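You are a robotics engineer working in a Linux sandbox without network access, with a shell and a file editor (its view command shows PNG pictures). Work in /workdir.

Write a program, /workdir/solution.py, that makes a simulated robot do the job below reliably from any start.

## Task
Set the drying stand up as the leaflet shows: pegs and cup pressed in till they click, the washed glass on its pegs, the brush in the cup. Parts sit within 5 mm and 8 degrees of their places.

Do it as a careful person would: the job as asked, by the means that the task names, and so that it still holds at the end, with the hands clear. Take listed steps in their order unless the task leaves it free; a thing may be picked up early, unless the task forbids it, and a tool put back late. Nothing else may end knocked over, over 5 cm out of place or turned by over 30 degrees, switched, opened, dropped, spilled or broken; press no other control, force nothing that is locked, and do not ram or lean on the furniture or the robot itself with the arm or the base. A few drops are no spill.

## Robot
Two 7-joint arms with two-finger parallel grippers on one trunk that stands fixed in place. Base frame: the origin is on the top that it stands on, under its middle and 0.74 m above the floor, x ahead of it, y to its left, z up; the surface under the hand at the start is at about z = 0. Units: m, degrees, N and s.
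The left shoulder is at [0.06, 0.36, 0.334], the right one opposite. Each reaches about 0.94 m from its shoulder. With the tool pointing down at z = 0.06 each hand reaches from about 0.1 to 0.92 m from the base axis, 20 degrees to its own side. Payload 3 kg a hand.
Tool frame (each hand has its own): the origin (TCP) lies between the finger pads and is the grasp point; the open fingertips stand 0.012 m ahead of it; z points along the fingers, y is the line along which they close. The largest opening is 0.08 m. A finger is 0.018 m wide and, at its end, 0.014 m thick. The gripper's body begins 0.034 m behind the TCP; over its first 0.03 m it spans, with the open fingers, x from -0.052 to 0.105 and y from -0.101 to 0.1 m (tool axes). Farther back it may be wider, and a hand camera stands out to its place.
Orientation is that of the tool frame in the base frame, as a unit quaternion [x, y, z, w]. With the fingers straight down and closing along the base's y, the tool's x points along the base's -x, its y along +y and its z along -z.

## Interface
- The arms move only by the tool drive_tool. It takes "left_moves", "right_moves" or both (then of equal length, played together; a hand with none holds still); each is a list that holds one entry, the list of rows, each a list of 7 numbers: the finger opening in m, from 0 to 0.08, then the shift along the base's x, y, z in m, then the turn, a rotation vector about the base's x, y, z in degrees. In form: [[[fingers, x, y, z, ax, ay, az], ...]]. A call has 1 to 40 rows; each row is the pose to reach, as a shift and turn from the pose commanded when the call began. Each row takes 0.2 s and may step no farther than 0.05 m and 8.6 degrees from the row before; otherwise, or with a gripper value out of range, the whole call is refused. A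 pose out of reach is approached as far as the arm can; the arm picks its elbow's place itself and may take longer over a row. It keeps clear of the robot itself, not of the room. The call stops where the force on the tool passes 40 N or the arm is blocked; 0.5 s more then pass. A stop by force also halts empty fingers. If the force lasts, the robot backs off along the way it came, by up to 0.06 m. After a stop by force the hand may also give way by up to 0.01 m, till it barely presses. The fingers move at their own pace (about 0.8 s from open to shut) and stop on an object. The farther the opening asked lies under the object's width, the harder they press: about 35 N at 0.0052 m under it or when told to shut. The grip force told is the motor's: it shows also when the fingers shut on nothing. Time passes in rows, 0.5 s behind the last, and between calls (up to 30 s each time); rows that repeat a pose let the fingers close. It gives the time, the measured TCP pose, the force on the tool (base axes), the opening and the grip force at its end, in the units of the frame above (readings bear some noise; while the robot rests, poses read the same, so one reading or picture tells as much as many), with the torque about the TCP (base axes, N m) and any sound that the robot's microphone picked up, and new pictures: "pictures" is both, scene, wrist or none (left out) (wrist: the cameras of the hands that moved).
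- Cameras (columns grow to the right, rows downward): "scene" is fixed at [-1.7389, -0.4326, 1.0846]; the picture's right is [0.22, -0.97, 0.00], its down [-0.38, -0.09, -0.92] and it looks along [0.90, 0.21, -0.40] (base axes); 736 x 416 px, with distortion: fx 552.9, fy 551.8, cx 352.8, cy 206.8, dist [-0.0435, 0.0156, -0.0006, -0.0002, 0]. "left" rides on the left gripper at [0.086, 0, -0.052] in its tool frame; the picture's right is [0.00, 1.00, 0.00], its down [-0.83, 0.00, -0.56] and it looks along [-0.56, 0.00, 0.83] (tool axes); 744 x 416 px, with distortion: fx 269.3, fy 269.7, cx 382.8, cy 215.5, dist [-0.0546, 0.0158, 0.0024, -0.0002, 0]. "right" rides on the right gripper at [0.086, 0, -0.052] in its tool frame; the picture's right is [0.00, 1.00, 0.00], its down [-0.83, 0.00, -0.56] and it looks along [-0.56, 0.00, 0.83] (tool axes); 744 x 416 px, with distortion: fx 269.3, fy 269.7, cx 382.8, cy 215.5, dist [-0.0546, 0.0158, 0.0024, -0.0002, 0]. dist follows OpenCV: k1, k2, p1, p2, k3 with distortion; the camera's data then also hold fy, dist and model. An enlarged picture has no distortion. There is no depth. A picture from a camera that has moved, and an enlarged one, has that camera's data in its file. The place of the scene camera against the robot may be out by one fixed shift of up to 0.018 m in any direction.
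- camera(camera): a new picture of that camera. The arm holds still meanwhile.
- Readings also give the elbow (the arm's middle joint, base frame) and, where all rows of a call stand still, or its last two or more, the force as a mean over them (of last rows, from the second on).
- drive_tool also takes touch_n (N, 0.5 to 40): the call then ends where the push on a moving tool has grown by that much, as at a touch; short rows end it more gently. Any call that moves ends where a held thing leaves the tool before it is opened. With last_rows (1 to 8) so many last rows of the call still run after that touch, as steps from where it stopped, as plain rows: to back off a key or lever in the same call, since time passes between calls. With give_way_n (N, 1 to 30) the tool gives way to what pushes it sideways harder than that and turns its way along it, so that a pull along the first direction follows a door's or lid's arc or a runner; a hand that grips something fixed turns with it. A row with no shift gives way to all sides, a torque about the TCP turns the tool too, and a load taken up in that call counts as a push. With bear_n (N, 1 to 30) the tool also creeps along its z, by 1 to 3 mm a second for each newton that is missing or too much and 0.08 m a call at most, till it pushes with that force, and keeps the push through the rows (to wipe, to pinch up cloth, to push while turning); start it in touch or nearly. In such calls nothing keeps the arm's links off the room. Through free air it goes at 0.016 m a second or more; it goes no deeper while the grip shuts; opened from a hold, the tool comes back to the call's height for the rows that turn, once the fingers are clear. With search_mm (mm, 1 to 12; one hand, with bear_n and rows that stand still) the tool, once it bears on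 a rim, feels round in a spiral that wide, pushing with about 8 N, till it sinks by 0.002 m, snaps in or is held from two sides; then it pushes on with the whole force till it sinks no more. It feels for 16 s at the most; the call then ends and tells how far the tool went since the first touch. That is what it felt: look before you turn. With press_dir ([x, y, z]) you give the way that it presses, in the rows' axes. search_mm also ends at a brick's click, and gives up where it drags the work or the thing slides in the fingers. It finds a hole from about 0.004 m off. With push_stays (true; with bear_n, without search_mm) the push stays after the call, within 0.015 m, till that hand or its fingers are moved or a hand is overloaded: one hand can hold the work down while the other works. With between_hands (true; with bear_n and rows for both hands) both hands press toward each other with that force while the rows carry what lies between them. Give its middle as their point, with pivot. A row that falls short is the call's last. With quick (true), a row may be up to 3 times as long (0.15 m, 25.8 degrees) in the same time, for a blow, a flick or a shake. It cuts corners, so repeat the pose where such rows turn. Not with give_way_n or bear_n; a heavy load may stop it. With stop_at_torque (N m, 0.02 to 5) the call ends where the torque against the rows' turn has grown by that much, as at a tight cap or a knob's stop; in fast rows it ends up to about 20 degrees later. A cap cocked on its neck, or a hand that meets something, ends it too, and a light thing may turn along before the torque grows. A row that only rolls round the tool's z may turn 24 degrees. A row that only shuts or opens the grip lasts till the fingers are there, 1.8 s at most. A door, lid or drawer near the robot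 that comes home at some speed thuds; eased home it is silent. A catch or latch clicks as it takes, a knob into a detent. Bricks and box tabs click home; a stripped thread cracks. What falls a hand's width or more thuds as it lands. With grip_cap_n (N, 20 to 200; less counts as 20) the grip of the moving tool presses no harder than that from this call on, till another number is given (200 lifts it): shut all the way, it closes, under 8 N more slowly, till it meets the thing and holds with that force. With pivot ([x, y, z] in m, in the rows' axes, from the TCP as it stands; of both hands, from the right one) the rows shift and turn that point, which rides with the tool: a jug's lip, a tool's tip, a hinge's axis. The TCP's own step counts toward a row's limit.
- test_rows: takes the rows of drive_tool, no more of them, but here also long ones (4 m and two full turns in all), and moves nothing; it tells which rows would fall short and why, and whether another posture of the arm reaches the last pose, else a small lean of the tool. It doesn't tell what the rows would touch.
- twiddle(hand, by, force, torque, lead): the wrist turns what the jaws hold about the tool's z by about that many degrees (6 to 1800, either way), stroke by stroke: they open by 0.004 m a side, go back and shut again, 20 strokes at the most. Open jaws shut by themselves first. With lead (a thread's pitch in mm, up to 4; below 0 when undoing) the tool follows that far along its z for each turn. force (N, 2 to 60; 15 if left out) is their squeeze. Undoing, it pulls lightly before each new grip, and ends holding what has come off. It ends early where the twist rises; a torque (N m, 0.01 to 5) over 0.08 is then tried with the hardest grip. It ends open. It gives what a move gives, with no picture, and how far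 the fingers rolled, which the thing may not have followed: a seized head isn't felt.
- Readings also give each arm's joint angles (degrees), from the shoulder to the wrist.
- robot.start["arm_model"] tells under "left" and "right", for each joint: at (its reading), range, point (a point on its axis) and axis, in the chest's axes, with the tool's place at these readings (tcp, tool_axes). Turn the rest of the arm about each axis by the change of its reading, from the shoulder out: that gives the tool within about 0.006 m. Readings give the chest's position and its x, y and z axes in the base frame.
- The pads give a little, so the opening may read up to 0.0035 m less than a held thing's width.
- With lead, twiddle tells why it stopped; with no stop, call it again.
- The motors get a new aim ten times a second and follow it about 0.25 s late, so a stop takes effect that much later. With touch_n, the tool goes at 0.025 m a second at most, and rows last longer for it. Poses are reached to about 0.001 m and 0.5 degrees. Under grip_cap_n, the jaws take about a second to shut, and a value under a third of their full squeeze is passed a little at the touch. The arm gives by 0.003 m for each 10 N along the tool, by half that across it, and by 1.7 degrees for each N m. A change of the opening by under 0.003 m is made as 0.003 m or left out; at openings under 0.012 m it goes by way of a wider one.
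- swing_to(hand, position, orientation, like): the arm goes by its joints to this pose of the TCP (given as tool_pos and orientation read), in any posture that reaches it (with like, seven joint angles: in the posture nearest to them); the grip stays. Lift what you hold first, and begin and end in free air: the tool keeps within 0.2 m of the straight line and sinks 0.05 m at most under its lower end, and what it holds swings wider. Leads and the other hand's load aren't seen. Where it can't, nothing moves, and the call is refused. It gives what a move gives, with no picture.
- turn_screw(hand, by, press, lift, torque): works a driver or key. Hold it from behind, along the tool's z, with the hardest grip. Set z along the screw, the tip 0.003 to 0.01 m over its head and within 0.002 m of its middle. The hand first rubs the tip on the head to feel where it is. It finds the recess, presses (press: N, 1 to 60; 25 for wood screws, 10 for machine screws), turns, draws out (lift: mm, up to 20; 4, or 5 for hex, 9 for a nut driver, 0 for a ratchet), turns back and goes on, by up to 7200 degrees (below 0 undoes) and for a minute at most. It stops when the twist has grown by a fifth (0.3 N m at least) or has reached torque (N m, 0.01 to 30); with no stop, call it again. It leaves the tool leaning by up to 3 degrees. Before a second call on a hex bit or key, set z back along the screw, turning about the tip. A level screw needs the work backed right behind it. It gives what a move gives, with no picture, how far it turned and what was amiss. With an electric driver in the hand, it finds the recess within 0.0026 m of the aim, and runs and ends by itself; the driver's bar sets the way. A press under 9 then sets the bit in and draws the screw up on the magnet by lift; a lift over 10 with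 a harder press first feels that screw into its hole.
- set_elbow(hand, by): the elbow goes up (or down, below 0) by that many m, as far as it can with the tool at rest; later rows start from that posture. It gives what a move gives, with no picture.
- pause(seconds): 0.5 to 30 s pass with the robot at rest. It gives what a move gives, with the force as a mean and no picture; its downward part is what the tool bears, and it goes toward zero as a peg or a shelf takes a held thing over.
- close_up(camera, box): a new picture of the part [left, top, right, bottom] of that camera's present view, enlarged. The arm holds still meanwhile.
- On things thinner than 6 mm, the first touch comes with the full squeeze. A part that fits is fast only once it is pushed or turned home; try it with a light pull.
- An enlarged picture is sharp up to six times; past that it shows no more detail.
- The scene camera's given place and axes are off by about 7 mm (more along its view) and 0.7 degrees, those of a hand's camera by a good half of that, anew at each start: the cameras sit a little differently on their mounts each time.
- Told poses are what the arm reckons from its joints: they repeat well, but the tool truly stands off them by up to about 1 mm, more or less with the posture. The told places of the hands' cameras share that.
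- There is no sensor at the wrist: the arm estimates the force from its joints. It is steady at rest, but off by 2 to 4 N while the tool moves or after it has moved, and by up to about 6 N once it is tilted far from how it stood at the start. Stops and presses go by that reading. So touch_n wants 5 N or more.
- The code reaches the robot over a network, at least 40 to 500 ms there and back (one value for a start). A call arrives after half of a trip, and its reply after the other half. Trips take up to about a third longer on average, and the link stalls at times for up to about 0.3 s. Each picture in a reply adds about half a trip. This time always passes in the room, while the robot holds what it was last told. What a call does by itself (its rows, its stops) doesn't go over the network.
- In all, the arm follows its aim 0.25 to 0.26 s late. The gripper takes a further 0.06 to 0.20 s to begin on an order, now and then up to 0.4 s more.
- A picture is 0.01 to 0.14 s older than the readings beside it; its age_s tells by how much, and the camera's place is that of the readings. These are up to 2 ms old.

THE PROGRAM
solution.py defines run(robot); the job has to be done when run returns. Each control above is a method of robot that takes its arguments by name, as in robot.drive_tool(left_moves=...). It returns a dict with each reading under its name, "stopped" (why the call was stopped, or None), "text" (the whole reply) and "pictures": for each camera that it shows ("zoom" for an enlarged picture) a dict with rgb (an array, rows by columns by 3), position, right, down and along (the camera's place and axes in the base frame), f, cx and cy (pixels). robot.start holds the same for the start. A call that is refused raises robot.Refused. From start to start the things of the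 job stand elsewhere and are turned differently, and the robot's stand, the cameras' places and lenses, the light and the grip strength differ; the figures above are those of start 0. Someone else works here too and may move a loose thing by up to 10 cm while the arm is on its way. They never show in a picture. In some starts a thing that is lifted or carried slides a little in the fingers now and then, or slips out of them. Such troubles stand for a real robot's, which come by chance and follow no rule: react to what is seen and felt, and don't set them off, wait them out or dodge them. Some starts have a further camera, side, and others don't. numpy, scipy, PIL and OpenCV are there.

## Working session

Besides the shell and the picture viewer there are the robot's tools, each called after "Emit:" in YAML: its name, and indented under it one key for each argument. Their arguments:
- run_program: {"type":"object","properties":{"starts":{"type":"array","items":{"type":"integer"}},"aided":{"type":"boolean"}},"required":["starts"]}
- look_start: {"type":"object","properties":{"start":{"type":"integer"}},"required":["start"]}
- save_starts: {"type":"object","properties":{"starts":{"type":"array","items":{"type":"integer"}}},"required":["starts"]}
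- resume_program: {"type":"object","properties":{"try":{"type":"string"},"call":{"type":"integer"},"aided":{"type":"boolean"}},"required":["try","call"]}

Start 0 reads:
time_s: 0.0
left_tool_pos: [0.5219, 0.2607, 0.3343]
left_orientation: [-0.001, 1.0, -0.001, 0.0]
left_ft_force: [0.0, 0.0, 0.0]
left_wrist_torque: [0.0, 0.0, 0.0]
left_gripper_width: 0.08
left_grip_force: 0.0
left_joint angles: [5.5, -12.9, 6.3, 132.7, 1.7, 60.2, 11.0]
left_elbow: [0.0678, 0.3502, 0.66]
right_tool_pos: [0.5647, -0.297, 0.2743]
right_orientation: [0.0, 1.0, 0.0, 0.0]
right_ft_force: [0.0, 0.0, 0.0]
right_wrist_torque: [0.0, 0.0, 0.0]
right_gripper_width: 0.08
right_grip_force: 0.1
right_joint angles: [3.6, -2.7, 3.5, 130.8, 0.2, 51.8, 7.0]
right_elbow: [0.127, -0.351, 0.6539]
chest position: [0.0001, 0.0001, 0.334]
chest axes: [[1.0, 0.0, 0.0], [0.0, 1.0, 0.0], [0.0, 0.0, 1.0]]
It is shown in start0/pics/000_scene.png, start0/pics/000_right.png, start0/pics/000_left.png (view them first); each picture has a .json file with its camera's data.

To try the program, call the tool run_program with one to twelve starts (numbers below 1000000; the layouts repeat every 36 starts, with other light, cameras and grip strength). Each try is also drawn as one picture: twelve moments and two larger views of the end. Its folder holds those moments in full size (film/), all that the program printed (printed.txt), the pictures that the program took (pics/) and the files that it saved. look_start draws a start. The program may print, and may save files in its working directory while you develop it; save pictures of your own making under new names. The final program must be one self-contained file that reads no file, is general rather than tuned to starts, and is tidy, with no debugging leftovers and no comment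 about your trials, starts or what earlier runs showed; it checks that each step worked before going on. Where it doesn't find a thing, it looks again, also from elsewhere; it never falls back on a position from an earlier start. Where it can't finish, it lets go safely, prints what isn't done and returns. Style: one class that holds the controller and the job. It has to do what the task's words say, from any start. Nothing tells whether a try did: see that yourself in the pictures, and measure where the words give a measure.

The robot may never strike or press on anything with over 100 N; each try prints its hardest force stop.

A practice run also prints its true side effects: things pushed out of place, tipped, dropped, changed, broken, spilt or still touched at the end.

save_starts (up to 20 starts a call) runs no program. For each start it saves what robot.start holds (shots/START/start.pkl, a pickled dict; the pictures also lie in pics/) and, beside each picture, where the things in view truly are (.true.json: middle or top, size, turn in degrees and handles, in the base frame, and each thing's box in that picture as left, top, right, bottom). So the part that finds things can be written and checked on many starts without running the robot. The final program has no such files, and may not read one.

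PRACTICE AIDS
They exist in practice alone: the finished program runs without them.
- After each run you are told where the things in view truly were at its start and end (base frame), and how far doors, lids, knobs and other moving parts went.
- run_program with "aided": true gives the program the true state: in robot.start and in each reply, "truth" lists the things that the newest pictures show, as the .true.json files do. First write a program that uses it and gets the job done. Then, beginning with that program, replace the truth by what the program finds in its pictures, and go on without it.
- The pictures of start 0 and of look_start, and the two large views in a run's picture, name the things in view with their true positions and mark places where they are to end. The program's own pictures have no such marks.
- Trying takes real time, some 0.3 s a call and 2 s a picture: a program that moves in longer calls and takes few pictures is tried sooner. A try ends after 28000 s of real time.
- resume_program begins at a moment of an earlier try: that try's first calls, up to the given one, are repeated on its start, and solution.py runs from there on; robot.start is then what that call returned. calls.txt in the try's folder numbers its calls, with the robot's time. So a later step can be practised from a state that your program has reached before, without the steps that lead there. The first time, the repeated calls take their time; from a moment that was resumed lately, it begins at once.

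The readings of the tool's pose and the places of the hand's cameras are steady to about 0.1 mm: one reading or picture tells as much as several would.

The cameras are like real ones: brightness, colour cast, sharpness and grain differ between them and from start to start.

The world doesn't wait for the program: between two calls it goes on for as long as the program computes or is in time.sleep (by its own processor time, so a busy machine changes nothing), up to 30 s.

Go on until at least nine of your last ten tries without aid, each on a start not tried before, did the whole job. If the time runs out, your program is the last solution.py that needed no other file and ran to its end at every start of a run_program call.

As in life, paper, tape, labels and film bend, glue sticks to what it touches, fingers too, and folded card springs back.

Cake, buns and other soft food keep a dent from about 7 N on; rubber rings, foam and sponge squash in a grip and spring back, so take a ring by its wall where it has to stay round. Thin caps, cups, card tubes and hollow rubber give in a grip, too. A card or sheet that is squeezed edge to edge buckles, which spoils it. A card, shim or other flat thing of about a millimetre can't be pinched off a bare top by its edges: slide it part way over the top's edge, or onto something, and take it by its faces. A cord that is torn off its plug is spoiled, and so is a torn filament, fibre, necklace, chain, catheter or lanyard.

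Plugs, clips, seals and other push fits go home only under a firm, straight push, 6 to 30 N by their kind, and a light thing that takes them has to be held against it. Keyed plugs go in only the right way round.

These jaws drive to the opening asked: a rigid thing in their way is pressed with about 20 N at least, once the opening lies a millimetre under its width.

```bash
cd /workdir; ls -laR . | head -50; cat start0/pics/*.json; nproc; free -g; python3 -c "import cv2, scipy, numpy; print(cv2.__version__, scipy.__version__, numpy.__version__)"; python3 --version
```

```text
.:
total 16
drwxr-xr-x  4 agent agent 4096 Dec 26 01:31 .
drwxr-xr-x 22 root  root  4096 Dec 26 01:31 ..
drwxr-xr-x  2 agent agent 4096 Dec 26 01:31 pics
drwxr-xr-x  3 agent agent 4096 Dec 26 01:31 start0

./pics:
total 8
drwxr-xr-x 2 agent agent 4096 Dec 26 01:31 .
drwxr-xr-x 4 agent agent 4096 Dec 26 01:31 ..

./start0:
total 12
drwxr-xr-x 3 agent agent 4096 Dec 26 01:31 .
drwxr-xr-x 4 agent agent 4096 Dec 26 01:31 ..
drwxr-xr-x 2 agent agent 4096 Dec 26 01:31 pics

./start0/pics:
total 1124
drwxr-xr-x 2 agent agent   4096 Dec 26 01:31 .
drwxr-xr-x 3 agent agent   4096 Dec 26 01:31 ..
-rw-r--r-- 1 agent agent    274 Jan  1  1970 000_left.json
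-rw-r--r-- 1 agent agent 358013 Jan  1  1970 000_left.png
-rw-r--r-- 1 agent agent    277 Jan  1  1970 000_right.json
-rw-r--r-- 1 agent agent 390230 Jan  1  1970 000_right.png
-rw-r--r-- 1 agent agent    277 Jan  1  1970 000_scene.json
-rw-r--r-- 1 agent agent 374975 Jan  1  1970 000_scene.png
{"position": [0.436, 0.2606, 0.3863], "right": [-0.0036, 1.0, -0.0016], "down": [0.8258, 0.0039, 0.5639], "along": [0.5639, 0.0007, -0.8259], "f": 269.3, "cx": 382.8, "cy": 215.5, "fy": 269.7, "dist": [-0.0546, 0.0158, 0.0024, -0.0002, 0], "model": "radial", "age_s": 0.038}{"position": [0.4783, -0.2966, 0.3265], "right": [-0.0016, 1.0, -0.0014], "down": [0.8258, 0.0022, 0.5641], "along": [0.5641, -0.0003, -0.8258], "f": 269.3, "cx": 382.8, "cy": 215.5, "fy": 269.7, "dist": [-0.0546, 0.0158, 0.0024, -0.0002, 0], "model": "radial", "age_s": 0.049}{"position": [-1.7389, -0.4326, 1.0846], "right": [0.2249, -0.9744, 0.0], "down": [-0.3849, -0.0888, -0.9187], "along": [0.8952, 0.2066, -0.395], "f": 552.9, "cx": 352.8, "cy": 206.8, "fy": 551.8, "dist": [-0.0435, 0.0156, -0.0006, -0.0002, 0], "model": "radial", "age_s": 0.1}2
               total        used        free      shared  buff/cache   available
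Mem:               3           0           3           0           0           3
Swap:              0           0           0
4.12.0 1.16.1 2.3.5
Python 3.13.15
```

View /workdir/start0/pics/000_scene.png

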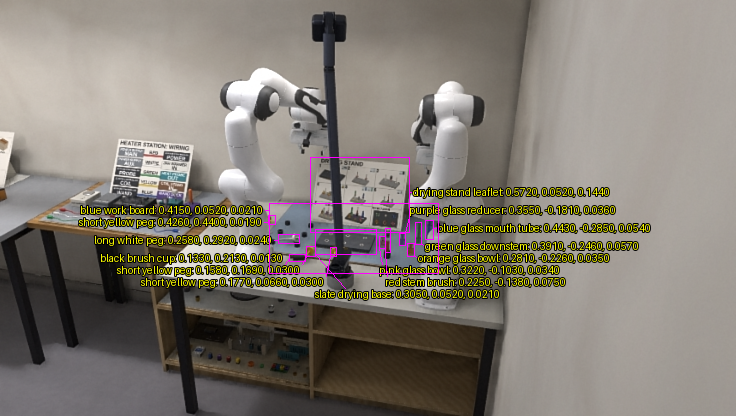

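View /workdir/start0/pics/000_right.png

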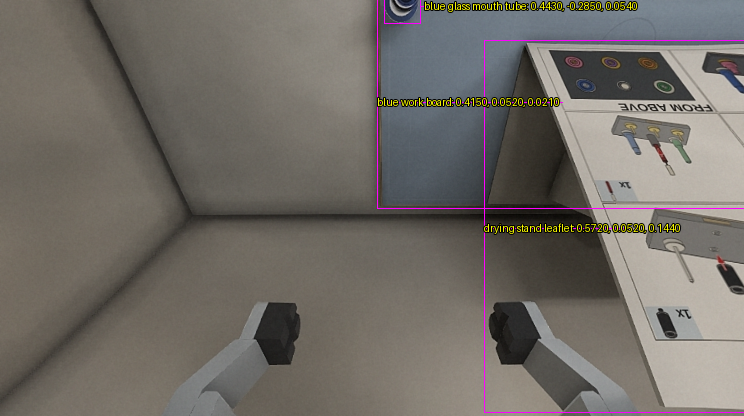

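View /workdir/start0/pics/000_left.png

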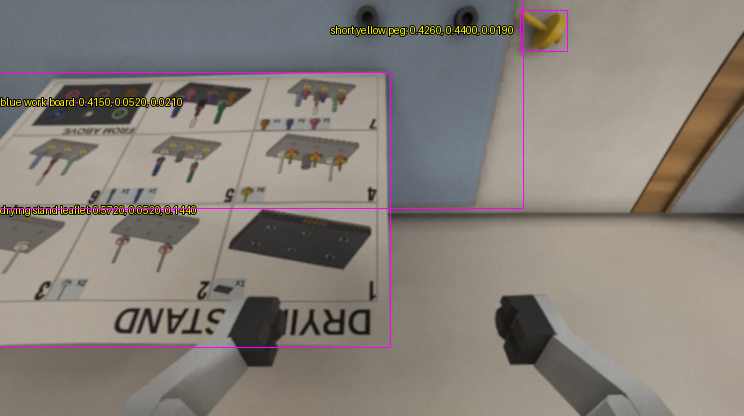

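Emit:
save_starts:
  starts: [0,1,2,3,4,5,6,7,8,9,10,11,12,13,14,15,16,17,18,19]

```text
shots/0: start.pkl, pics/000_scene.true.json, pics/000_right.true.json, pics/000_left.true.json
shots/1: start.pkl, pics/000_scene.true.json, pics/000_right.true.json, pics/000_left.true.json, pics/000_side.true.json
shots/2: start.pkl, pics/000_scene.true.json, pics/000_right.true.json, pics/000_left.true.json, pics/000_side.true.json
shots/3: start.pkl, pics/000_scene.true.json, pics/000_right.true.json, pics/000_left.true.json, pics/000_side.true.json
shots/4: start.pkl, pics/000_scene.true.json, pics/000_right.true.json, pics/000_left.true.json, pics/000_side.true.json
shots/5: start.pkl, pics/000_scene.true.json, pics/000_right.true.json, pics/000_left.true.json, pics/000_side.true.json
shots/6: start.pkl, pics/000_scene.true.json, pics/000_right.true.json, pics/000_left.true.json
shots/7: start.pkl, pics/000_scene.true.json, pics/000_right.true.json, pics/000_left.true.json
shots/8: start.pkl, pics/000_scene.true.json, pics/000_right.true.json, pics/000_left.true.json, pics/000_side.true.json
shots/9: start.pkl, pics/000_scene.true.json, pics/000_right.true.json, pics/000_left.true.json, pics/000_side.true.json
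shots/10: start.pkl, pics/000_scene.true.json, pics/000_right.true.json, pics/000_left.true.json, pics/000_side.true.json
shots/11: start.pkl, pics/000_scene.true.json, pics/000_right.true.json, pics/000_left.true.json
shots/12: start.pkl, pics/000_scene.true.json, pics/000_right.true.json, pics/000_left.true.json, pics/000_side.true.json
shots/13: start.pkl, pics/000_scene.true.json, pics/000_right.true.json, pics/000_left.true.json, pics/000_side.true.json
shots/14: start.pkl, pics/000_scene.true.json, pics/000_right.true.json, pics/000_left.true.json, pics/000_side.true.json
shots/15: start.pkl, pics/000_scene.true.json, pics/000_right.true.json, pics/000_left.true.json
shots/16: start.pkl, pics/000_scene.true.json, pics/000_right.true.json, pics/000_left.true.json
shots/17: start.pkl, pics/000_scene.true.json, pics/000_right.true.json, pics/000_left.true.json
shots/18: start.pkl, pics/000_scene.true.json, pics/000_right.true.json, pics/000_left.true.json
shots/19: start.pkl, pics/000_scene.true.json, pics/000_right.true.json, pics/000_left.true.json, pics/000_side.true.json
```

Emit:
look_start:
  start: 1

```text
time_s: 0.0
left_tool_pos: [0.5312, 0.2014, 0.3334]
left_orientation: [0.0, 1.0, 0.0, 0.0]
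left_ft_force: [0.0, 0.0, 0.0]
left_wrist_torque: [0.0, 0.0, 0.0]
left_gripper_width: 0.08
left_grip_force: 0.1
left_joint angles: [13.5, -8.6, 4.9, 128.2, 0.8, 60.4, 17.9]
left_elbow: [0.0921, 0.3451, 0.659]
right_tool_pos: [0.4975, -0.2678, 0.3544]
right_orientation: [0.0, 1.0, 0.0, 0.0]
right_ft_force: [0.0, 0.0, 0.0]
right_wrist_torque: [0.0, 0.0, 0.0]
right_gripper_width: 0.08
right_grip_force: 0.0
right_joint angles: [5.3, -18.5, 6.1, 135.0, 2.2, 63.4, 10.2]
right_elbow: [0.037, -0.353, 0.6601]
chest position: [0.0, 0.0, 0.3339]
chest axes: [[1.0, 0.0, 0.0], [0.0, 1.0, 0.0], [0.0, 0.0, 1.0]]
head pan, tilt: [5.0, 64.7]
pictures: runs/002_start1/pics/000_scene.png, runs/002_start1/pics/000_right.png, runs/002_start1/pics/000_left.png, runs/002_start1/pics/000_side.png
```

```bash
cd /workdir; ls shots/1/pics; cat shots/0/pics/000_scene.true.json; echo; cat shots/1/pics/000_scene.true.json; python3 -c "
import pickle
s=pickle.load(open('shots/1/start.pkl','rb'))
for k,v in s.items():
    if k=='pictures':
        for c,p in v.items(): print(c,{a:(b if a!='rgb' else b.shape) for a,b in p.items()})
    else: print(k,repr(v))
"
```

```text
000_left.json
000_left.png
000_left.true.json
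000_right.json
000_right.png
000_right.true.json
000_scene.json
000_scene.png
000_scene.true.json
000_side.json
000_side.png
000_side.true.json
{"time_s": 0.0, "things": [{"name": "green glass downstem", "centre": [0.391, -0.246, 0.057], "size": [0.025, 0.025, 0.092], "yaw": 154.0, "tilt": 0, "foot_top_z": [0.011, 0.103], "box": [415, 222, 421, 244]}, {"name": "blue glass mouth tube", "centre": [0.443, -0.285, 0.054], "size": [0.032, 0.032, 0.086], "yaw": -130.0, "tilt": 0, "foot_top_z": [0.011, 0.097], "box": [425, 220, 433, 239]}, {"name": "orange glass bowl", "centre": [0.281, -0.226, 0.035], "size": [0.03, 0.03, 0.048], "yaw": -143.0, "tilt": 0, "foot_top_z": [0.011, 0.059], "box": [407, 243, 414, 256]}, {"name": "purple glass reducer", "centre": [0.355, -0.181, 0.036], "size": [0.025, 0.025, 0.05], "yaw": 125.0, "tilt": 0, "foot_top_z": [0.011, 0.061], "box": [399, 233, 405, 245]}, {"name": "pink glass bowl", "centre": [0.322, -0.103, 0.034], "size": [0.035, 0.035, 0.045], "yaw": -130.0, "tilt": 0, "foot_top_z": [0.011, 0.056], "box": [379, 236, 385, 248]}, {"name": "red stem brush", "centre": [0.225, -0.138, 0.075], "size": [0.014, 0.014, 0.128], "yaw": -90.0, "tilt": 0, "foot_top_z": [0.011, 0.139], "box": [385, 228, 390, 252]}, {"name": "long white peg", "centre": [0.258, 0.292, 0.024], "size": [0.038, 0.037, 0.095], "yaw": -178.0, "tilt": 102, "foot_top_z": [-0.004, 0.052], "box": [278, 234, 299, 243]}, {"name": "short yellow peg", "centre": [0.158, 0.169, 0.03], "size": [0.038, 0.037, 0.059], "yaw": -96.0, "tilt": 90, "foot_top_z": [0.011, 0.048], "box": [306, 246, 315, 256]}, {"name": "short yellow peg", "centre": [0.177, 0.066, 0.03], "size": [0.038, 0.037, 0.059], "yaw": -85.0, "tilt": 90, "foot_top_z": [0.011, 0.048], "box": [330, 247, 336, 256]}, {"name":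 "short yellow peg", "centre": [0.426, 0.44, 0.019], "size": [0.038, 0.037, 0.059], "yaw": -25.0, "tilt": 90, "foot_top_z": [0.0, 0.037], "box": [268, 215, 275, 224]}, {"name": "black brush cup", "centre": [0.133, 0.213, 0.013], "size": [0.027, 0.026, 0.059], "yaw": 19.0, "tilt": 90, "foot_top_z": [0.0, 0.026], "box": [289, 254, 305, 261]}, {"name": "drying stand leaflet", "centre": [0.572, 0.052, 0.144], "size": [0.42, 0.193, 0.265], "yaw": -90.0, "tilt": 0, "foot_top_z": [0.011, 0.276], "box": [310, 157, 409, 232]}, {"name": "blue work board", "centre": [0.415, 0.052, 0.021], "size": [0.72, 0.52, 0.041], "yaw": -90.0, "tilt": 0, "foot_top_z": [0.0, 0.041], "box": [269, 203, 438, 273]}, {"name": "slate drying base", "centre": [0.305, 0.052, 0.021], "size": [0.23, 0.14, 0.02], "yaw": -90.0, "tilt": 0, "foot_top_z": [0.011, 0.031], "box": [315, 229, 376, 254]}]}
{"time_s": 0.0, "things": [{"name": "green glass downstem", "centre": [0.447, -0.293, 0.057], "size": [0.025, 0.025, 0.092], "yaw": 121.0, "tilt": 0, "foot_top_z": [0.011, 0.103], "box": [461, 151, 478, 173]}, {"name": "blue glass mouth tube", "centre": [0.495, -0.128, 0.054], "size": [0.032, 0.032, 0.086], "yaw": -96.0, "tilt": 0, "foot_top_z": [0.011, 0.097], "box": [407, 134, 420, 158]}, {"name": "orange glass bowl", "centre": [0.383, -0.252, 0.035], "size": [0.03, 0.03, 0.048], "yaw": 100.0, "tilt": 0, "foot_top_z": [0.011, 0.059], "box": [449, 177, 460, 190]}, {"name": "purple glass reducer", "centre": [0.161, -0.219, 0.012], "size": [0.025, 0.025, 0.05], "yaw": 92.0, "tilt": 90, "foot_top_z": [-0.005, 0.028], "box": [440, 246, 449, 266]}, {"name": "pink glass bowl", "centre": [0.217, -0.195, 0.034], "size": [0.035, 0.035, 0.045], "yaw": 91.0, "tilt": 0, "foot_top_z": [0.011, 0.056], "box": [430, 229, 443, 242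]}, {"name": "red stem brush", "centre": [0.275, -0.188, 0.075], "size": [0.014, 0.014, 0.128], "yaw": -90.0, "tilt": 0, "foot_top_z": [0.011, 0.139], "box": [432, 196, 446, 216]}, {"name": "long white peg", "centre": [0.447, 0.233, 0.024], "size": [0.038, 0.037, 0.095], "yaw": 106.0, "tilt": 102, "foot_top_z": [-0.004, 0.052], "box": [293, 146, 305, 169]}, {"name": "long white peg", "centre": [0.402, 0.31, 0.024], "size": [0.038, 0.037, 0.095], "yaw": -145.0, "tilt": 102, "foot_top_z": [-0.004, 0.052], "box": [259, 157, 285, 177]}, {"name": "short yellow peg", "centre": [0.332, 0.262, 0.03], "size": [0.038, 0.037, 0.059], "yaw": -86.0, "tilt": 90, "foot_top_z": [0.011, 0.048], "box": [277, 178, 290, 196]}, {"name": "short yellow peg", "centre": [0.149, 0.186, 0.024], "size": [0.038, 0.037, 0.059], "yaw": 87.0, "tilt": 43, "foot_top_z": [-0.01, 0.058], "box": [292, 240, 307, 254]}, {"name": "short yellow peg", "centre": [0.468, 0.391, 0.019], "size": [0.038, 0.037, 0.059], "yaw": -169.0, "tilt": 90, "foot_top_z": [0.0, 0.037], "box": [242, 143, 261, 155]}, {"name": "black brush cup", "centre": [0.219, 0.291, 0.024], "size": [0.027, 0.026, 0.059], "yaw": 100.0, "tilt": 90, "foot_top_z": [0.011, 0.037], "box": [261, 211, 272, 233]}, {"name": "drying stand leaflet", "centre": [0.622, 0.002, 0.144], "size": [0.42, 0.193, 0.265], "yaw": -90.0, "tilt": 0, "foot_top_z": [0.011, 0.276], "box": [303, 38, 458, 147]}, {"name": "blue work board", "centre": [0.465, 0.002, 0.021], "size": [0.72, 0.52, 0.041], "yaw": -90.0, "tilt": 0, "foot_top_z": [0.0, 0.041], "box": [243, 94, 494, 246]}, {"name": "slate drying base", "centre": [0.355, 0.002, 0.021], "size": [0.23, 0.14, 0.02], "yaw": -90.0, "tilt": 0, "foot_top_z": [0.011, 0.031], "box": [329, 164, 409, 212]}]}stopped None
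text 'time_s: 0.0\nleft_tool_pos: [0.5312, 0.2014, 0.3334]\nleft_orientation: [0.0, 1.0, 0.0, 0.0]\nleft_ft_force: [0.0, 0.0, 0.0]\nleft_wrist_torque: [0.0, 0.0, 0.0]\nleft_gripper_width: 0.08\nleft_grip_force: 0.1\nleft_joint angles: [13.5, -8.6, 4.9, 128.2, 0.8, 60.4, 17.9]\nleft_elbow: [0.0921, 0.3451, 0.659]\nright_tool_pos: [0.4975, -0.2678, 0.3544]\nright_orientation: [0.0, 1.0, 0.0, 0.0]\nright_ft_force: [0.0, 0.0, 0.0]\nright_wrist_torque: [0.0, 0.0, 0.0]\nright_gripper_width: 0.08\nright_grip_force: 0.0\nright_joint angles: [5.3, -18.5, 6.1, 135.0, 2.2, 63.4, 10.2]\nright_elbow: [0.037, -0.353, 0.6601]\nchest position: [0.0, 0.0, 0.3339]\nchest axes: [[1.0, 0.0, 0.0], [0.0, 1.0, 0.0], [0.0, 0.0, 1.0]]\nhead pan, tilt: [5.0, 64.7]'
time_s 0.0
left_tool_pos [0.5312, 0.2014, 0.3334]
left_orientation [0.0, 1.0, 0.0, 0.0]
left_ft_force [0.0, 0.0, 0.0]
left_wrist_torque [0.0, 0.0, 0.0]
left_gripper_width 0.08
left_grip_force 0.1
left_joint angles [13.5, -8.6, 4.9, 128.2, 0.8, 60.4, 17.9]
left_elbow [0.0921, 0.3451, 0.659]
right_tool_pos [0.4975, -0.2678, 0.3544]
right_orientation [0.0, 1.0, 0.0, 0.0]
right_ft_force [0.0, 0.0, 0.0]
right_wrist_torque [0.0, 0.0, 0.0]
right_gripper_width 0.08
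right_grip_force 0.0
right_joint angles [5.3, -18.5, 6.1, 135.0, 2.2, 63.4, 10.2]
right_elbow [0.037, -0.353, 0.6601]
chest position [0.0, 0.0, 0.3339]
chest axes [[1.0, 0.0, 0.0], [0.0, 1.0, 0.0], [0.0, 0.0, 1.0]]
head pan, tilt [5.0, 64.7]
scene {'position': array([-0.088 ,  0.0063,  0.8676]), 'right': array([ 0.0868, -0.9962,  0.    ]), 'down': array([-0.9008, -0.0785, -0.4271]), 'along': array([ 0.4255,  0.0371, -0.9042]), 'f': 316.3, 'cx': 352.8, 'cy': 206.8, 'fy': 315.7, 'dist': array([-0.0435,  0.0156, -0.0006, -0.0002,  0.    ]), 'model': 'radial', 'age_s': 0.039, 'rgb': (416, 736, 3)}
right {'position': array([ 0.4112, -0.2679,  0.4065]), 'right': array([9.e-04, 1.e+00, 9.e-04]), 'down': array([ 0.8261, -0.0013,  0.5637]), 'along': array([ 5.637e-01,  2.000e-04, -8.261e-01]), 'f': 269.3, 'cx': 382.8, 'cy': 215.5, 'fy': 269.7, 'dist': array([-0.0546,  0.0158,  0.0024, -0.0002,  0.    ]), 'model': 'radial', 'age_s': 0.036, 'rgb': (416, 744, 3)}
left {'position': array([0.4448, 0.201 , 0.3853]), 'right': array([8.e-04, 1.e+00, 9.e-04]), 'down': array([ 0.8261, -0.0012,  0.5636]), 'along': array([ 5.636e-01,  4.000e-04, -8.261e-01]), 'f': 269.3, 'cx': 382.8, 'cy': 215.5, 'fy': 269.7, 'dist': array([-0.0546,  0.0158,  0.0024, -0.0002,  0.    ]), 'model': 'radial', 'age_s': 0.017, 'rgb': (416, 744, 3)}
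side {'position': array([0.5291, 2.4279, 1.3523]), 'right': array([-0.996 ,  0.0894,  0.    ]), 'down': array([ 0.0407,  0.4538, -0.8902]), 'along': array([-0.0796, -0.8866, -0.4556]), 'f': 540.9, 'cx': 213.6, 'cy': 218.1, 'fy': 541.6, 'dist': array([-0.0984,  0.0264,  0.0005, -0.001 ,  0.    ]), 'model': 'radial', 'age_s': 0.042, 'rgb': (440, 440, 3)}
arm_model {'left': {'at': [13.53, -8.57, 4.91, 128.2, 0.83, 60.36, 17.95], 'range': [[-164.0, 164.0], [-99.0, 99.0], [-164.0, 164.0], [6.0, 174.0], [-164.0, 164.0], [-33.0, 179.0], [-209.0, 119.0]], 'point': [[0.06, 0.36, 0.0], [0.06, 0.36, 0.0], [0.0142, 0.371, 0.3125], [0.0916, 0.3451, 0.3248], [0.4475, 0.2285, 0.2064], [0.4475, 0.2285, 0.2064], [0.5312, 0.2014, 0.0994]], 'axis': [[0.0, 0.0, -1.0], [0.2339, 0.9723, 0.0], [0.1448, -0.0348, -0.9888], [0.3152, 0.9489, 0.0127], [-0.8266, 0.268, 0.4948], [0.3084, 0.9513, 0.0001], [0.0002, -0.0001, 1.0]], 'slides': [False, False, False, False, False, False, False], 'tcp': [0.5312, 0.2014, -0.0006], 'tool_axes': [[-1.0, 0.0003, 0.0002], [0.0003, 1.0, 0.0001], [-0.0002, 0.0001, -1.0]]}, 'right': {'at': [5.28, -18.47, 6.13, 135.01, 2.18, 63.38, 10.15], 'range': [[-164.0, 164.0], [-99.0, 99.0], [-164.0, 164.0], [6.0, 174.0], [-164.0, 164.0], [-33.0, 179.0], [-209.0, 119.0]], 'point': [[0.06, -0.36, 0.0], [0.06, -0.36, 0.0], [-0.0397, -0.3692, 0.2998], [0.037, -0.3533, 0.3257], [0.4107, -0.2834, 0.2274], [0.4107, -0.2834, 0.2274], [0.4974, -0.2679, 0.1204]], 'axis': [[0.0, 0.0, 1.0], [-0.092, 0.9958, 0.0], [-0.3154, -0.0291, 0.9485], [-0.1924, 0.9807, -0.0338], [0.8801, 0.1572, -0.4481], [-0.1757, 0.9844, 0.0001], [-0.0001, 0.0001, -1.0]], 'slides': [False, False, False, False, False, False, False], 'tcp': [0.4974, -0.2679, 0.0204], 'tool_axes': [[-1.0, 0.0005, 0.0001], [0.0005, 1.0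, 0.0001], [-0.0001, 0.0001, -1.0]]}}
```

View /workdir/runs/002_start1/pics/000_scene.png

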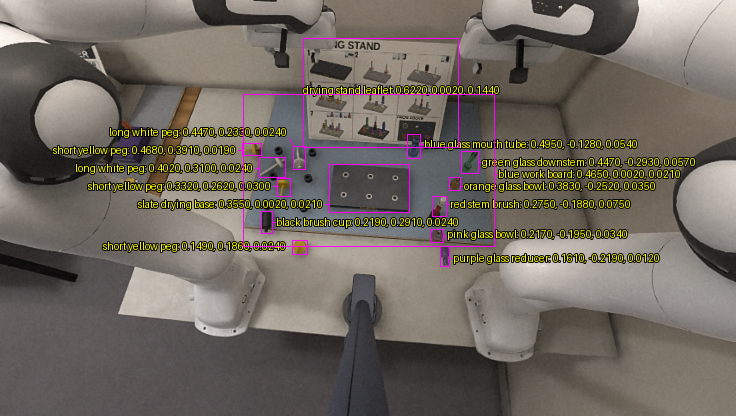

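View /workdir/runs/002_start1/pics/000_side.png

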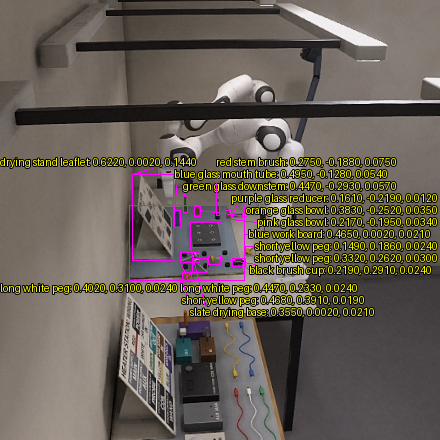

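Emit:
save_starts:
  starts: [20,21,22,23,24,25,26,27,28,29,30,31,32,33,34,35]

```text
shots/20: start.pkl, pics/000_scene.true.json, pics/000_right.true.json, pics/000_left.true.json, pics/000_side.true.json
shots/21: start.pkl, pics/000_scene.true.json, pics/000_right.true.json, pics/000_left.true.json, pics/000_side.true.json
shots/22: start.pkl, pics/000_scene.true.json, pics/000_right.true.json, pics/000_left.true.json, pics/000_side.true.json
shots/23: start.pkl, pics/000_scene.true.json, pics/000_right.true.json, pics/000_left.true.json, pics/000_side.true.json
shots/24: start.pkl, pics/000_scene.true.json, pics/000_right.true.json, pics/000_left.true.json, pics/000_side.true.json
shots/25: start.pkl, pics/000_scene.true.json, pics/000_right.true.json, pics/000_left.true.json, pics/000_side.true.json
shots/26: start.pkl, pics/000_scene.true.json, pics/000_right.true.json, pics/000_left.true.json, pics/000_side.true.json
shots/27: start.pkl, pics/000_scene.true.json, pics/000_right.true.json, pics/000_left.true.json, pics/000_side.true.json
shots/28: start.pkl, pics/000_scene.true.json, pics/000_right.true.json, pics/000_left.true.json
shots/29: start.pkl, pics/000_scene.true.json, pics/000_right.true.json, pics/000_left.true.json, pics/000_side.true.json
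shots/30: start.pkl, pics/000_scene.true.json, pics/000_right.true.json, pics/000_left.true.json, pics/000_side.true.json
shots/31: start.pkl, pics/000_scene.true.json, pics/000_right.true.json, pics/000_left.true.json, pics/000_side.true.json
shots/32: start.pkl, pics/000_scene.true.json, pics/000_right.true.json, pics/000_left.true.json, pics/000_side.true.json
shots/33: start.pkl, pics/000_scene.true.json, pics/000_right.true.json, pics/000_left.true.json
shots/34: start.pkl, pics/000_scene.true.json, pics/000_right.true.json, pics/000_left.true.json, pics/000_side.true.json
shots/35: start.pkl, pics/000_scene.true.json, pics/000_right.true.json, pics/000_left.true.json
```

```bash
cd /workdir; cat > tab.py <<'E'
import json,glob,pickle,sys
import numpy as np
for s in range(36):
    th={}
    for f in glob.glob(f'shots/{s}/pics/*.true.json'):
        for t in json.load(open(f))['things']:
            th[(t['name'],tuple(t['centre']))]=t
    st=pickle.load(open(f'shots/{s}/start.pkl','rb'))
    print('== start',s,'scene',st['pictures']['scene']['position'],st['pictures']['scene']['f'],st['pictures']['scene']['rgb'].shape, 'wrist',st['pictures']['left']['f'],st['pictures']['left']['rgb'].shape, 'side' in st['pictures'], st['left_tool_pos'],st['right_tool_pos'])
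    for k,t in sorted(th.items()):
        print('   ',t['name'],t['centre'],t['size'] if s<0 else '','y',t['yaw'],'t',t['tilt'],t['foot_top_z'],{a:b for a,b in t.items() if a not in('name','centre','size','yaw','tilt','foot_top_z','box')} or '')
E
python3 tab.py > tab.txt; grep == tab.txt; head -130 tab.txt | grep -v ==
```

```text
== start 0 scene [-1.7389 -0.4326  1.0846] 552.9 (416, 736, 3) wrist 269.3 (416, 744, 3) False [0.5219, 0.2607, 0.3343] [0.5647, -0.297, 0.2743]
== start 1 scene [-0.088   0.0063  0.8676] 316.3 (416, 736, 3) wrist 269.3 (416, 744, 3) True [0.5312, 0.2014, 0.3334] [0.4975, -0.2678, 0.3544]
== start 2 scene [-0.0861 -0.0073  0.8693] 332.6 (416, 736, 3) wrist 269.3 (416, 744, 3) True [0.4914, 0.2118, 0.3008] [0.5872, -0.2553, 0.2891]
== start 3 scene [-0.0919 -0.0123  0.8654] 307.5 (416, 736, 3) wrist 269.3 (416, 744, 3) True [0.5611, 0.1431, 0.2711] [0.4447, -0.2838, 0.333]
== start 4 scene [-0.0859 -0.0076  0.8694] 313.8 (416, 736, 3) wrist 269.3 (416, 744, 3) True [0.4838, -0.032, 0.2672] [0.3836, -0.3454, 0.3393]
== start 5 scene [-0.0896  0.0048  0.8664] 316.5 (416, 736, 3) wrist 269.3 (416, 744, 3) True [0.6313, 0.2291, 0.3431] [0.6031, -0.2333, 0.2553]
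== start 6 scene [-0.0882  0.0012  0.8673] 331.3 (416, 736, 3) wrist 269.3 (416, 744, 3) False [0.55, 0.0813, 0.3412] [0.4299, -0.3828, 0.2808]
== start 7 scene [-0.0854 -0.0152  0.8707] 367.4 (416, 736, 3) wrist 269.3 (416, 744, 3) False [0.5721, 0.0916, 0.3433] [0.5008, -0.4478, 0.2758]
== start 8 scene [-0.0876  0.0135  0.8688] 332.7 (416, 736, 3) wrist 269.3 (416, 744, 3) True [0.6389, 0.2033, 0.3025] [0.5538, -0.2496, 0.3273]
== start 9 scene [-0.0863  0.0028  0.8688] 360.1 (416, 736, 3) wrist 269.3 (416, 744, 3) True [0.6631, 0.1909, 0.3146] [0.4514, -0.2729, 0.3396]
== start 10 scene [-0.0882 -0.0012  0.8674] 273.2 (416, 736, 3) wrist 269.3 (416, 744, 3) True [0.6081, 0.0048, 0.3072] [0.3735, -0.398, 0.3563]
== start 11 scene [-0.0839  0.0035  0.8708] 339.4 (416, 736, 3) wrist 269.3 (416, 744, 3) False [0.6453, 0.126, 0.308] [0.5079, -0.356, 0.2934]
== start 12 scene [-0.0824 -0.0031  0.8721] 274.2 (416, 736, 3) wrist 269.3 (416, 744, 3) True [0.5883, 0.3075, 0.3567] [0.5656, -0.2495, 0.2982]
== start 13 scene [-0.0848 -0.0028  0.87  ] 362.4 (416, 736, 3) wrist 269.3 (416, 744, 3) True [0.5137, -0.0013, 0.3385] [0.4237, -0.3525, 0.2741]
== start 14 scene [-0.0828  0.0113  0.8724] 286.3 (416, 736, 3) wrist 269.3 (416, 744, 3) True [0.6578, 0.1901, 0.2854] [0.6293, -0.2637, 0.3281]
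== start 15 scene [-0.0827 -0.0148  0.873 ] 372.0 (416, 736, 3) wrist 269.3 (416, 744, 3) False [0.5865, -0.0167, 0.3052] [0.4329, -0.5433, 0.3428]
== start 16 scene [-0.0814  0.0175  0.8746] 271.5 (416, 736, 3) wrist 269.3 (416, 744, 3) False [0.5349, 0.2326, 0.3405] [0.5909, -0.3141, 0.2697]
== start 17 scene [-0.09   -0.0068  0.8662] 279.7 (416, 736, 3) wrist 269.3 (416, 744, 3) False [0.5574, 0.0491, 0.3056] [0.4391, -0.3292, 0.3042]
== start 18 scene [-0.0879 -0.0192  0.8695] 287.1 (416, 736, 3) wrist 269.3 (416, 744, 3) False [0.6263, 0.0222, 0.3502] [0.4577, -0.308, 0.2529]
== start 19 scene [-0.0919  0.0064  0.8648] 315.3 (416, 736, 3) wrist 269.3 (416, 744, 3) True [0.528, 0.1854, 0.2872] [0.4967, -0.285, 0.2697]
== start 20 scene [-0.0891 -0.0156  0.8679] 364.8 (416, 736, 3) wrist 269.3 (416, 744, 3) True [0.5357, 0.1161, 0.3271] [0.5771, -0.3573, 0.2953]
== start 21 scene [-0.0836  0.0154  0.8723] 348.5 (416, 736, 3) wrist 269.3 (416, 744, 3) True [0.5252, 0.3435, 0.2931] [0.6108, -0.2212, 0.3146]
== start 22 scene [-0.0917 -0.0247  0.8679] 352.3 (416, 736, 3) wrist 269.3 (416, 744, 3) True [0.5398, 0.1183, 0.312] [0.4286, -0.3599, 0.3545]
== start 23 scene [-1.5802 -0.1077  1.4512] 552.9 (416, 736, 3) wrist 269.3 (416, 744, 3) True [0.5388, 0.3244, 0.3387] [0.5232, -0.1367, 0.2623]
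== start 24 scene [-0.082  -0.0012  0.8724] 349.2 (416, 736, 3) wrist 269.3 (416, 744, 3) True [0.5087, 0.2155, 0.3539] [0.5182, -0.2789, 0.3266]
== start 25 scene [-0.0916  0.022   0.8674] 329.3 (416, 736, 3) wrist 269.3 (416, 744, 3) True [0.5583, 0.3738, 0.2617] [0.5722, -0.0379, 0.2692]
== start 26 scene [-1.8231 -0.4114  1.0227] 552.9 (416, 736, 3) wrist 269.3 (416, 744, 3) True [0.6398, 0.2631, 0.3527] [0.5094, -0.2427, 0.2869]
== start 27 scene [-0.0892 -0.0014  0.8665] 302.9 (416, 736, 3) wrist 269.3 (416, 744, 3) True [0.5075, 0.2094, 0.3354] [0.5171, -0.2707, 0.2888]
== start 28 scene [-1.2823 -0.508   1.3538] 552.9 (416, 736, 3) wrist 269.3 (416, 744, 3) False [0.4946, 0.2323, 0.3499] [0.66, -0.1284, 0.3346]
== start 29 scene [-0.083  -0.0033  0.8715] 359.1 (416, 736, 3) wrist 269.3 (416, 744, 3) True [0.617, 0.1271, 0.2809] [0.4573, -0.2991, 0.3563]
== start 30 scene [-1.6289 -0.1777  1.4771] 552.9 (416, 736, 3) wrist 269.3 (416, 744, 3) True [0.5123, 0.2178, 0.3598] [0.5355, -0.1938, 0.3402]
== start 31 scene [-0.0852 -0.0025  0.8697] 367.4 (416, 736, 3) wrist 269.3 (416, 744, 3) True [0.494, 0.1544, 0.3445] [0.5404, -0.2807, 0.288]
== start 32 scene [-0.0836 -0.0227  0.8739] 273.2 (416, 736, 3) wrist 269.3 (416, 744, 3) True [0.6198, 0.2102, 0.3023] [0.565, -0.2677, 0.2529]
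== start 33 scene [-1.7826  2.7147  1.0114] 552.9 (416, 736, 3) wrist 269.3 (416, 744, 3) False [0.5768, 0.2547, 0.3418] [0.5463, -0.1497, 0.3094]
== start 34 scene [-0.0896 -0.0243  0.8694] 366.8 (416, 736, 3) wrist 269.3 (416, 744, 3) True [0.6038, 0.139, 0.2637] [0.5555, -0.358, 0.3085]
== start 35 scene [-8.390e-02 -6.000e-04  8.708e-01] 282.3 (416, 736, 3) wrist 269.3 (416, 744, 3) False [0.5354, 0.1292, 0.3603] [0.4308, -0.2788, 0.2673]
    black brush cup [0.133, 0.213, 0.013]  y 19.0 t 90 [0.0, 0.026] 
    blue glass mouth tube [0.443, -0.285, 0.054]  y -130.0 t 0 [0.011, 0.097] 
    blue work board [0.415, 0.052, 0.021]  y -90.0 t 0 [0.0, 0.041] 
    drying stand leaflet [0.572, 0.052, 0.144]  y -90.0 t 0 [0.011, 0.276] 
    green glass downstem [0.391, -0.246, 0.057]  y 154.0 t 0 [0.011, 0.103] 
    long white peg [0.258, 0.292, 0.024]  y -178.0 t 102 [-0.004, 0.052] 
    orange glass bowl [0.281, -0.226, 0.035]  y -143.0 t 0 [0.011, 0.059] 
    pink glass bowl [0.322, -0.103, 0.034]  y -130.0 t 0 [0.011, 0.056] 
    purple glass reducer [0.355, -0.181, 0.036]  y 125.0 t 0 [0.011, 0.061] 
    red stem brush [0.225, -0.138, 0.075]  y -90.0 t 0 [0.011, 0.139] 
    short yellow peg [0.158, 0.169, 0.03]  y -96.0 t 90 [0.011, 0.048] 
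    short yellow peg [0.177, 0.066, 0.03]  y -85.0 t 90 [0.011, 0.048] 
    short yellow peg [0.426, 0.44, 0.019]  y -25.0 t 90 [0.0, 0.037] 
    slate drying base [0.305, 0.052, 0.021]  y -90.0 t 0 [0.011, 0.031] 
    black brush cup [0.219, 0.291, 0.024]  y 100.0 t 90 [0.011, 0.037] 
    blue glass mouth tube [0.495, -0.128, 0.054]  y -96.0 t 0 [0.011, 0.097] 
    blue work board [0.465, 0.002, 0.021]  y -90.0 t 0 [0.0, 0.041] 
    drying stand leaflet [0.622, 0.002, 0.144]  y -90.0 t 0 [0.011, 0.276] 
    green glass downstem [0.447, -0.293, 0.057]  y 121.0 t 0 [0.011, 0.103] 
    long white peg [0.402, 0.31, 0.024]  y -145.0 t 102 [-0.004, 0.052] 
    long white peg [0.447, 0.233, 0.024]  y 106.0 t 102 [-0.004, 0.052] 
    orange glass bowl [0.383, -0.252, 0.035]  y 100.0 t 0 [0.011, 0.059] 
    pink glass bowl [0.217, -0.195, 0.034]  y 91.0 t 0 [0.011, 0.056] 
    purple glass reducer [0.161, -0.219, 0.012]  y 92.0 t 90 [-0.005, 0.028] 
    red stem brush [0.275, -0.188, 0.075]  y -90.0 t 0 [0.011, 0.139] 
    short yellow peg [0.149, 0.186, 0.024]  y 87.0 t 43 [-0.01, 0.058] 
    short yellow peg [0.332, 0.262, 0.03]  y -86.0 t 90 [0.011, 0.048] 
    short yellow peg [0.468, 0.391, 0.019]  y -169.0 t 90 [0.0, 0.037] 
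    slate drying base [0.355, 0.002, 0.021]  y -90.0 t 0 [0.011, 0.031] 
    black brush cup [0.411, 0.394, 0.013]  y -102.0 t 90 [0.0, 0.026] 
    blue glass mouth tube [0.358, -0.222, 0.054]  y -30.0 t 0 [0.011, 0.097] 
    blue work board [0.465, 0.002, 0.021]  y -90.0 t 0 [0.0, 0.041] 
    drying stand leaflet [0.622, 0.002, 0.144]  y -90.0 t 0 [0.011, 0.276] 
    green glass downstem [0.25, -0.237, 0.057]  y -1.0 t 0 [0.011, 0.103] 
    long white peg [0.453, 0.166, 0.024]  y 23.0 t 102 [-0.005, 0.052] 
    long white peg [0.484, 0.046, 0.026]  y 65.0 t 98 [0.001, 0.051] 
    orange glass bowl [0.515, -0.35, 0.035]  y -115.0 t 0 [0.011, 0.059] 
    pink glass bowl [0.224, -0.31, 0.034]  y -17.0 t 0 [0.011, 0.056] 
    purple glass reducer [0.45, -0.388, 0.012]  y -2.0 t 90 [-0.005, 0.028] 
    red stem brush [0.275, -0.188, 0.075]  y -90.0 t 0 [0.011, 0.139] 
    short yellow peg [0.206, 0.273, 0.019]  y 93.0 t 90 [0.0, 0.037] 
    short yellow peg [0.253, 0.361, 0.03]  y -118.0 t 90 [0.011, 0.048] 
    short yellow peg [0.344, 0.377, 0.014]  y -81.0 t 113 [-0.015, 0.043] 
    slate drying base [0.355, 0.002, 0.021]  y -90.0 t 0 [0.011, 0.031] 
    black brush cup [0.129, 0.214, 0.013]  y -20.0 t 91 [-0.006, 0.032] 
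    blue glass mouth tube [0.18, -0.249, 0.054]  y 31.0 t 0 [0.011, 0.097] 
    blue work board [0.415, -0.048, 0.021]  y -90.0 t 0 [0.0, 0.041] 
    drying stand leaflet [0.572, -0.048, 0.144]  y -90.0 t 0 [0.011, 0.276] 
    green glass downstem [0.283, -0.343, 0.057]  y 80.0 t 0 [0.011, 0.103] 
    long white peg [0.323, 0.316, 0.017]  y 44.0 t 93 [-0.004, 0.038] 
    long white peg [0.424, 0.33, 0.017]  y 51.0 t 93 [-0.004, 0.038] 
    orange glass bowl [0.439, -0.325, 0.035]  y 97.0 t 0 [0.011, 0.059] 
    pink glass bowl [0.434, -0.387, 0.034]  y 15.0 t 0 [0.011, 0.056] 
    purple glass reducer [0.358, -0.387, 0.036]  y -9.0 t 0 [0.011, 0.061] 
    red stem brush [0.225, -0.238, 0.075]  y -90.0 t 0 [0.011, 0.139] 
    short yellow peg [0.287, 0.164, 0.03]  y -117.0 t 90 [0.011, 0.048] 
    short yellow peg [0.43, 0.063, 0.03]  y -176.0 t 90 [0.011, 0.048] 
    short yellow peg [0.434, -0.013, 0.03]  y 153.0 t 90 [0.011, 0.048] 
    slate drying base [0.305, -0.048, 0.021]  y -90.0 t 0 [0.011, 0.031] 
    black brush cup [0.315, 0.242, 0.024]  y -127.0 t 90 [0.011, 0.037] 
    blue glass mouth tube [0.21, -0.406, 0.054]  y 155.0 t 0 [0.011, 0.097] 
    blue work board [0.465, -0.098, 0.021]  y -90.0 t 0 [0.0, 0.041] 
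    drying stand leaflet [0.622, -0.098, 0.144]  y -90.0 t 0 [0.011, 0.276] 
    green glass downstem [0.476, -0.443, 0.057]  y 103.0 t 0 [0.011, 0.103] 
    long white peg [0.474, -0.032, 0.024]  y -175.0 t 102 [-0.004, 0.052] 
    long white peg [0.476, 0.028, 0.024]  y -147.0 t 102 [-0.004, 0.052] 
    orange glass bowl [0.265, -0.363, 0.035]  y 62.0 t 0 [0.011, 0.059] 
    pink glass bowl [0.394, -0.3, 0.034]  y -24.0 t 0 [0.011, 0.056] 
    purple glass reducer [0.299, -0.446, 0.036]  y 62.0 t 0 [0.011, 0.061] 
    red stem brush [0.275, -0.288, 0.075]  y -90.0 t 0 [0.011, 0.139] 
    short yellow peg [0.149, -0.148, 0.014]  y -12.0 t 114 [-0.016, 0.045] 
    short yellow peg [0.241, 0.313, 0.024]  y 54.0 t 42 [-0.013, 0.062] 
    short yellow peg [0.383, 0.159, 0.03]  y -134.0 t 90 [0.011, 0.048] 
    slate drying base [0.355, -0.098, 0.021]  y -90.0 t 0 [0.011, 0.031] 
    black brush cup [0.356, 0.344, 0.024]  y 73.0 t 90 [0.011, 0.037] 
    blue glass mouth tube [0.487, -0.261, 0.054]  y 152.0 t 0 [0.011, 0.097] 
    blue work board [0.465, 0.002, 0.021]  y -90.0 t 0 [0.0, 0.041] 
    drying stand leaflet [0.622, 0.002, 0.144]  y -90.0 t 0 [0.011, 0.276] 
    green glass downstem [0.268, -0.316, 0.057]  y 48.0 t 0 [0.011, 0.103] 
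    long white peg [0.424, 0.279, 0.024]  y -12.0 t 102 [-0.004, 0.052] 
    long white peg [0.476, 0.131, 0.024]  y 54.0 t 102 [-0.004, 0.052] 
    orange glass bowl [0.222, -0.243, 0.035]  y -171.0 t 0 [0.011, 0.059] 
    pink glass bowl [0.301, -0.232, 0.034]  y 111.0 t 0 [0.011, 0.056] 
    purple glass reducer [0.41, -0.195, 0.036]  y 104.0 t 0 [0.011, 0.061] 
    red stem brush [0.275, -0.188, 0.075]  y -90.0 t 0 [0.011, 0.139] 
    short yellow peg [0.111, 0.137, 0.014]  y 117.0 t 114 [-0.018, 0.047] 
    short yellow peg [0.302, 0.275, 0.03]  y 127.0 t 90 [0.011, 0.048] 
    short yellow peg [0.372, 0.252, 0.03]  y 97.0 t 90 [0.011, 0.048] 
    slate drying base [0.355, 0.002, 0.021]  y -90.0 t 0 [0.011, 0.031] 
    black brush cup [0.244, 0.331, 0.017]  y 24.0 t 74 [-0.005, 0.04] 
    blue work board [0.415, -0.048, 0.021]  y -90.0 t 0 [0.0, 0.041] 
    drying stand leaflet [0.572, -0.048, 0.144]  y -90.0 t 0 [0.011, 0.276] 
    green glass downstem [0.389, -0.402, 0.057]  y 93.0 t 0 [0.011, 0.103] 
    long white peg [0.291, 0.141, 0.024]  y 14.0 t 102 [-0.004, 0.052] 
    long white peg [0.467, 0.405, 0.013]  y 36.0 t 102 [-0.017, 0.044] 
    orange glass bowl [0.352, -0.292, 0.035]  y -43.0 t 0 [0.011, 0.059] 
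    pink glass bowl [0.444, -0.459, 0.013]  y 36.0 t 106 [-0.016, 0.041] 
    purple glass reducer [0.261, -0.249, 0.036]  y -116.0 t 0 [0.011, 0.061] 
    red stem brush [0.225, -0.238, 0.075]  y -90.0 t 0 [0.011, 0.139] 
    short yellow peg [0.133, -0.097, 0.019]  y -142.0 t 90 [0.0, 0.037] 
    short yellow peg [0.138, 0.146, 0.019]  y 54.0 t 90 [0.0, 0.037] 
    short yellow peg [0.2, 0.064, 0.03]  y -177.0 t 90 [0.011, 0.048] 
    slate drying base [0.305, -0.048, 0.021]  y -90.0 t 0 [0.011, 0.031] 
    black brush cup [0.448, 0.13, 0.024]  y 117.0 t 90 [0.011, 0.037] 
    blue glass mouth tube [0.562, -0.349, 0.054]  y -13.0 t 0 [0.011, 0.097] 
    blue work board [0.465, -0.098, 0.021]  y -90.0 t 0 [0.0, 0.041] 
    drying stand leaflet [0.622, -0.098, 0.144]  y -90.0 t 0 [0.011, 0.276] 
    green glass downstem [0.283, -0.452, 0.057]  y 8.0 t 0 [0.011, 0.103] 
    long white peg [0.223, 0.157, 0.017]  y 110.0 t 93 [-0.004, 0.038] 
    long white peg [0.23, 0.277, 0.016]  y -65.0 t 96 [-0.016, 0.047] 
    orange glass bowl [0.425, -0.363, 0.035]  y 65.0 t 0 [0.011, 0.059] 
    pink glass bowl [0.519, -0.471, 0.028]  y -158.0 t 29 [-0.003, 0.059] 
    purple glass reducer [0.222, -0.284, 0.036]  y 153.0 t 0 [0.011, 0.061] 
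    red stem brush [0.275, -0.288, 0.075]  y -90.0 t 0 [0.011, 0.139] 
    short yellow peg [0.363, 0.13, 0.03]  y 38.0 t 90 [0.011, 0.048] 
    short yellow peg [0.41, 0.2, 0.03]  y -105.0 t 89 [0.011, 0.049] 
    short yellow peg [0.473, 0.008, 0.03]  y -18.0 t 90 [0.011, 0.048] 
    slate drying base [0.355, -0.098, 0.021]  y -90.0 t 0 [0.011, 0.031] 
    black brush cup [0.195, 0.142, 0.019]  y 85.0 t 63 [-0.007, 0.044] 
    blue glass mouth tube [0.215, -0.183, 0.054]  y -70.0 t 0 [0.011, 0.097] 
    blue work board [0.465, 0.002, 0.021]  y -90.0 t 0 [0.0, 0.041] 
```

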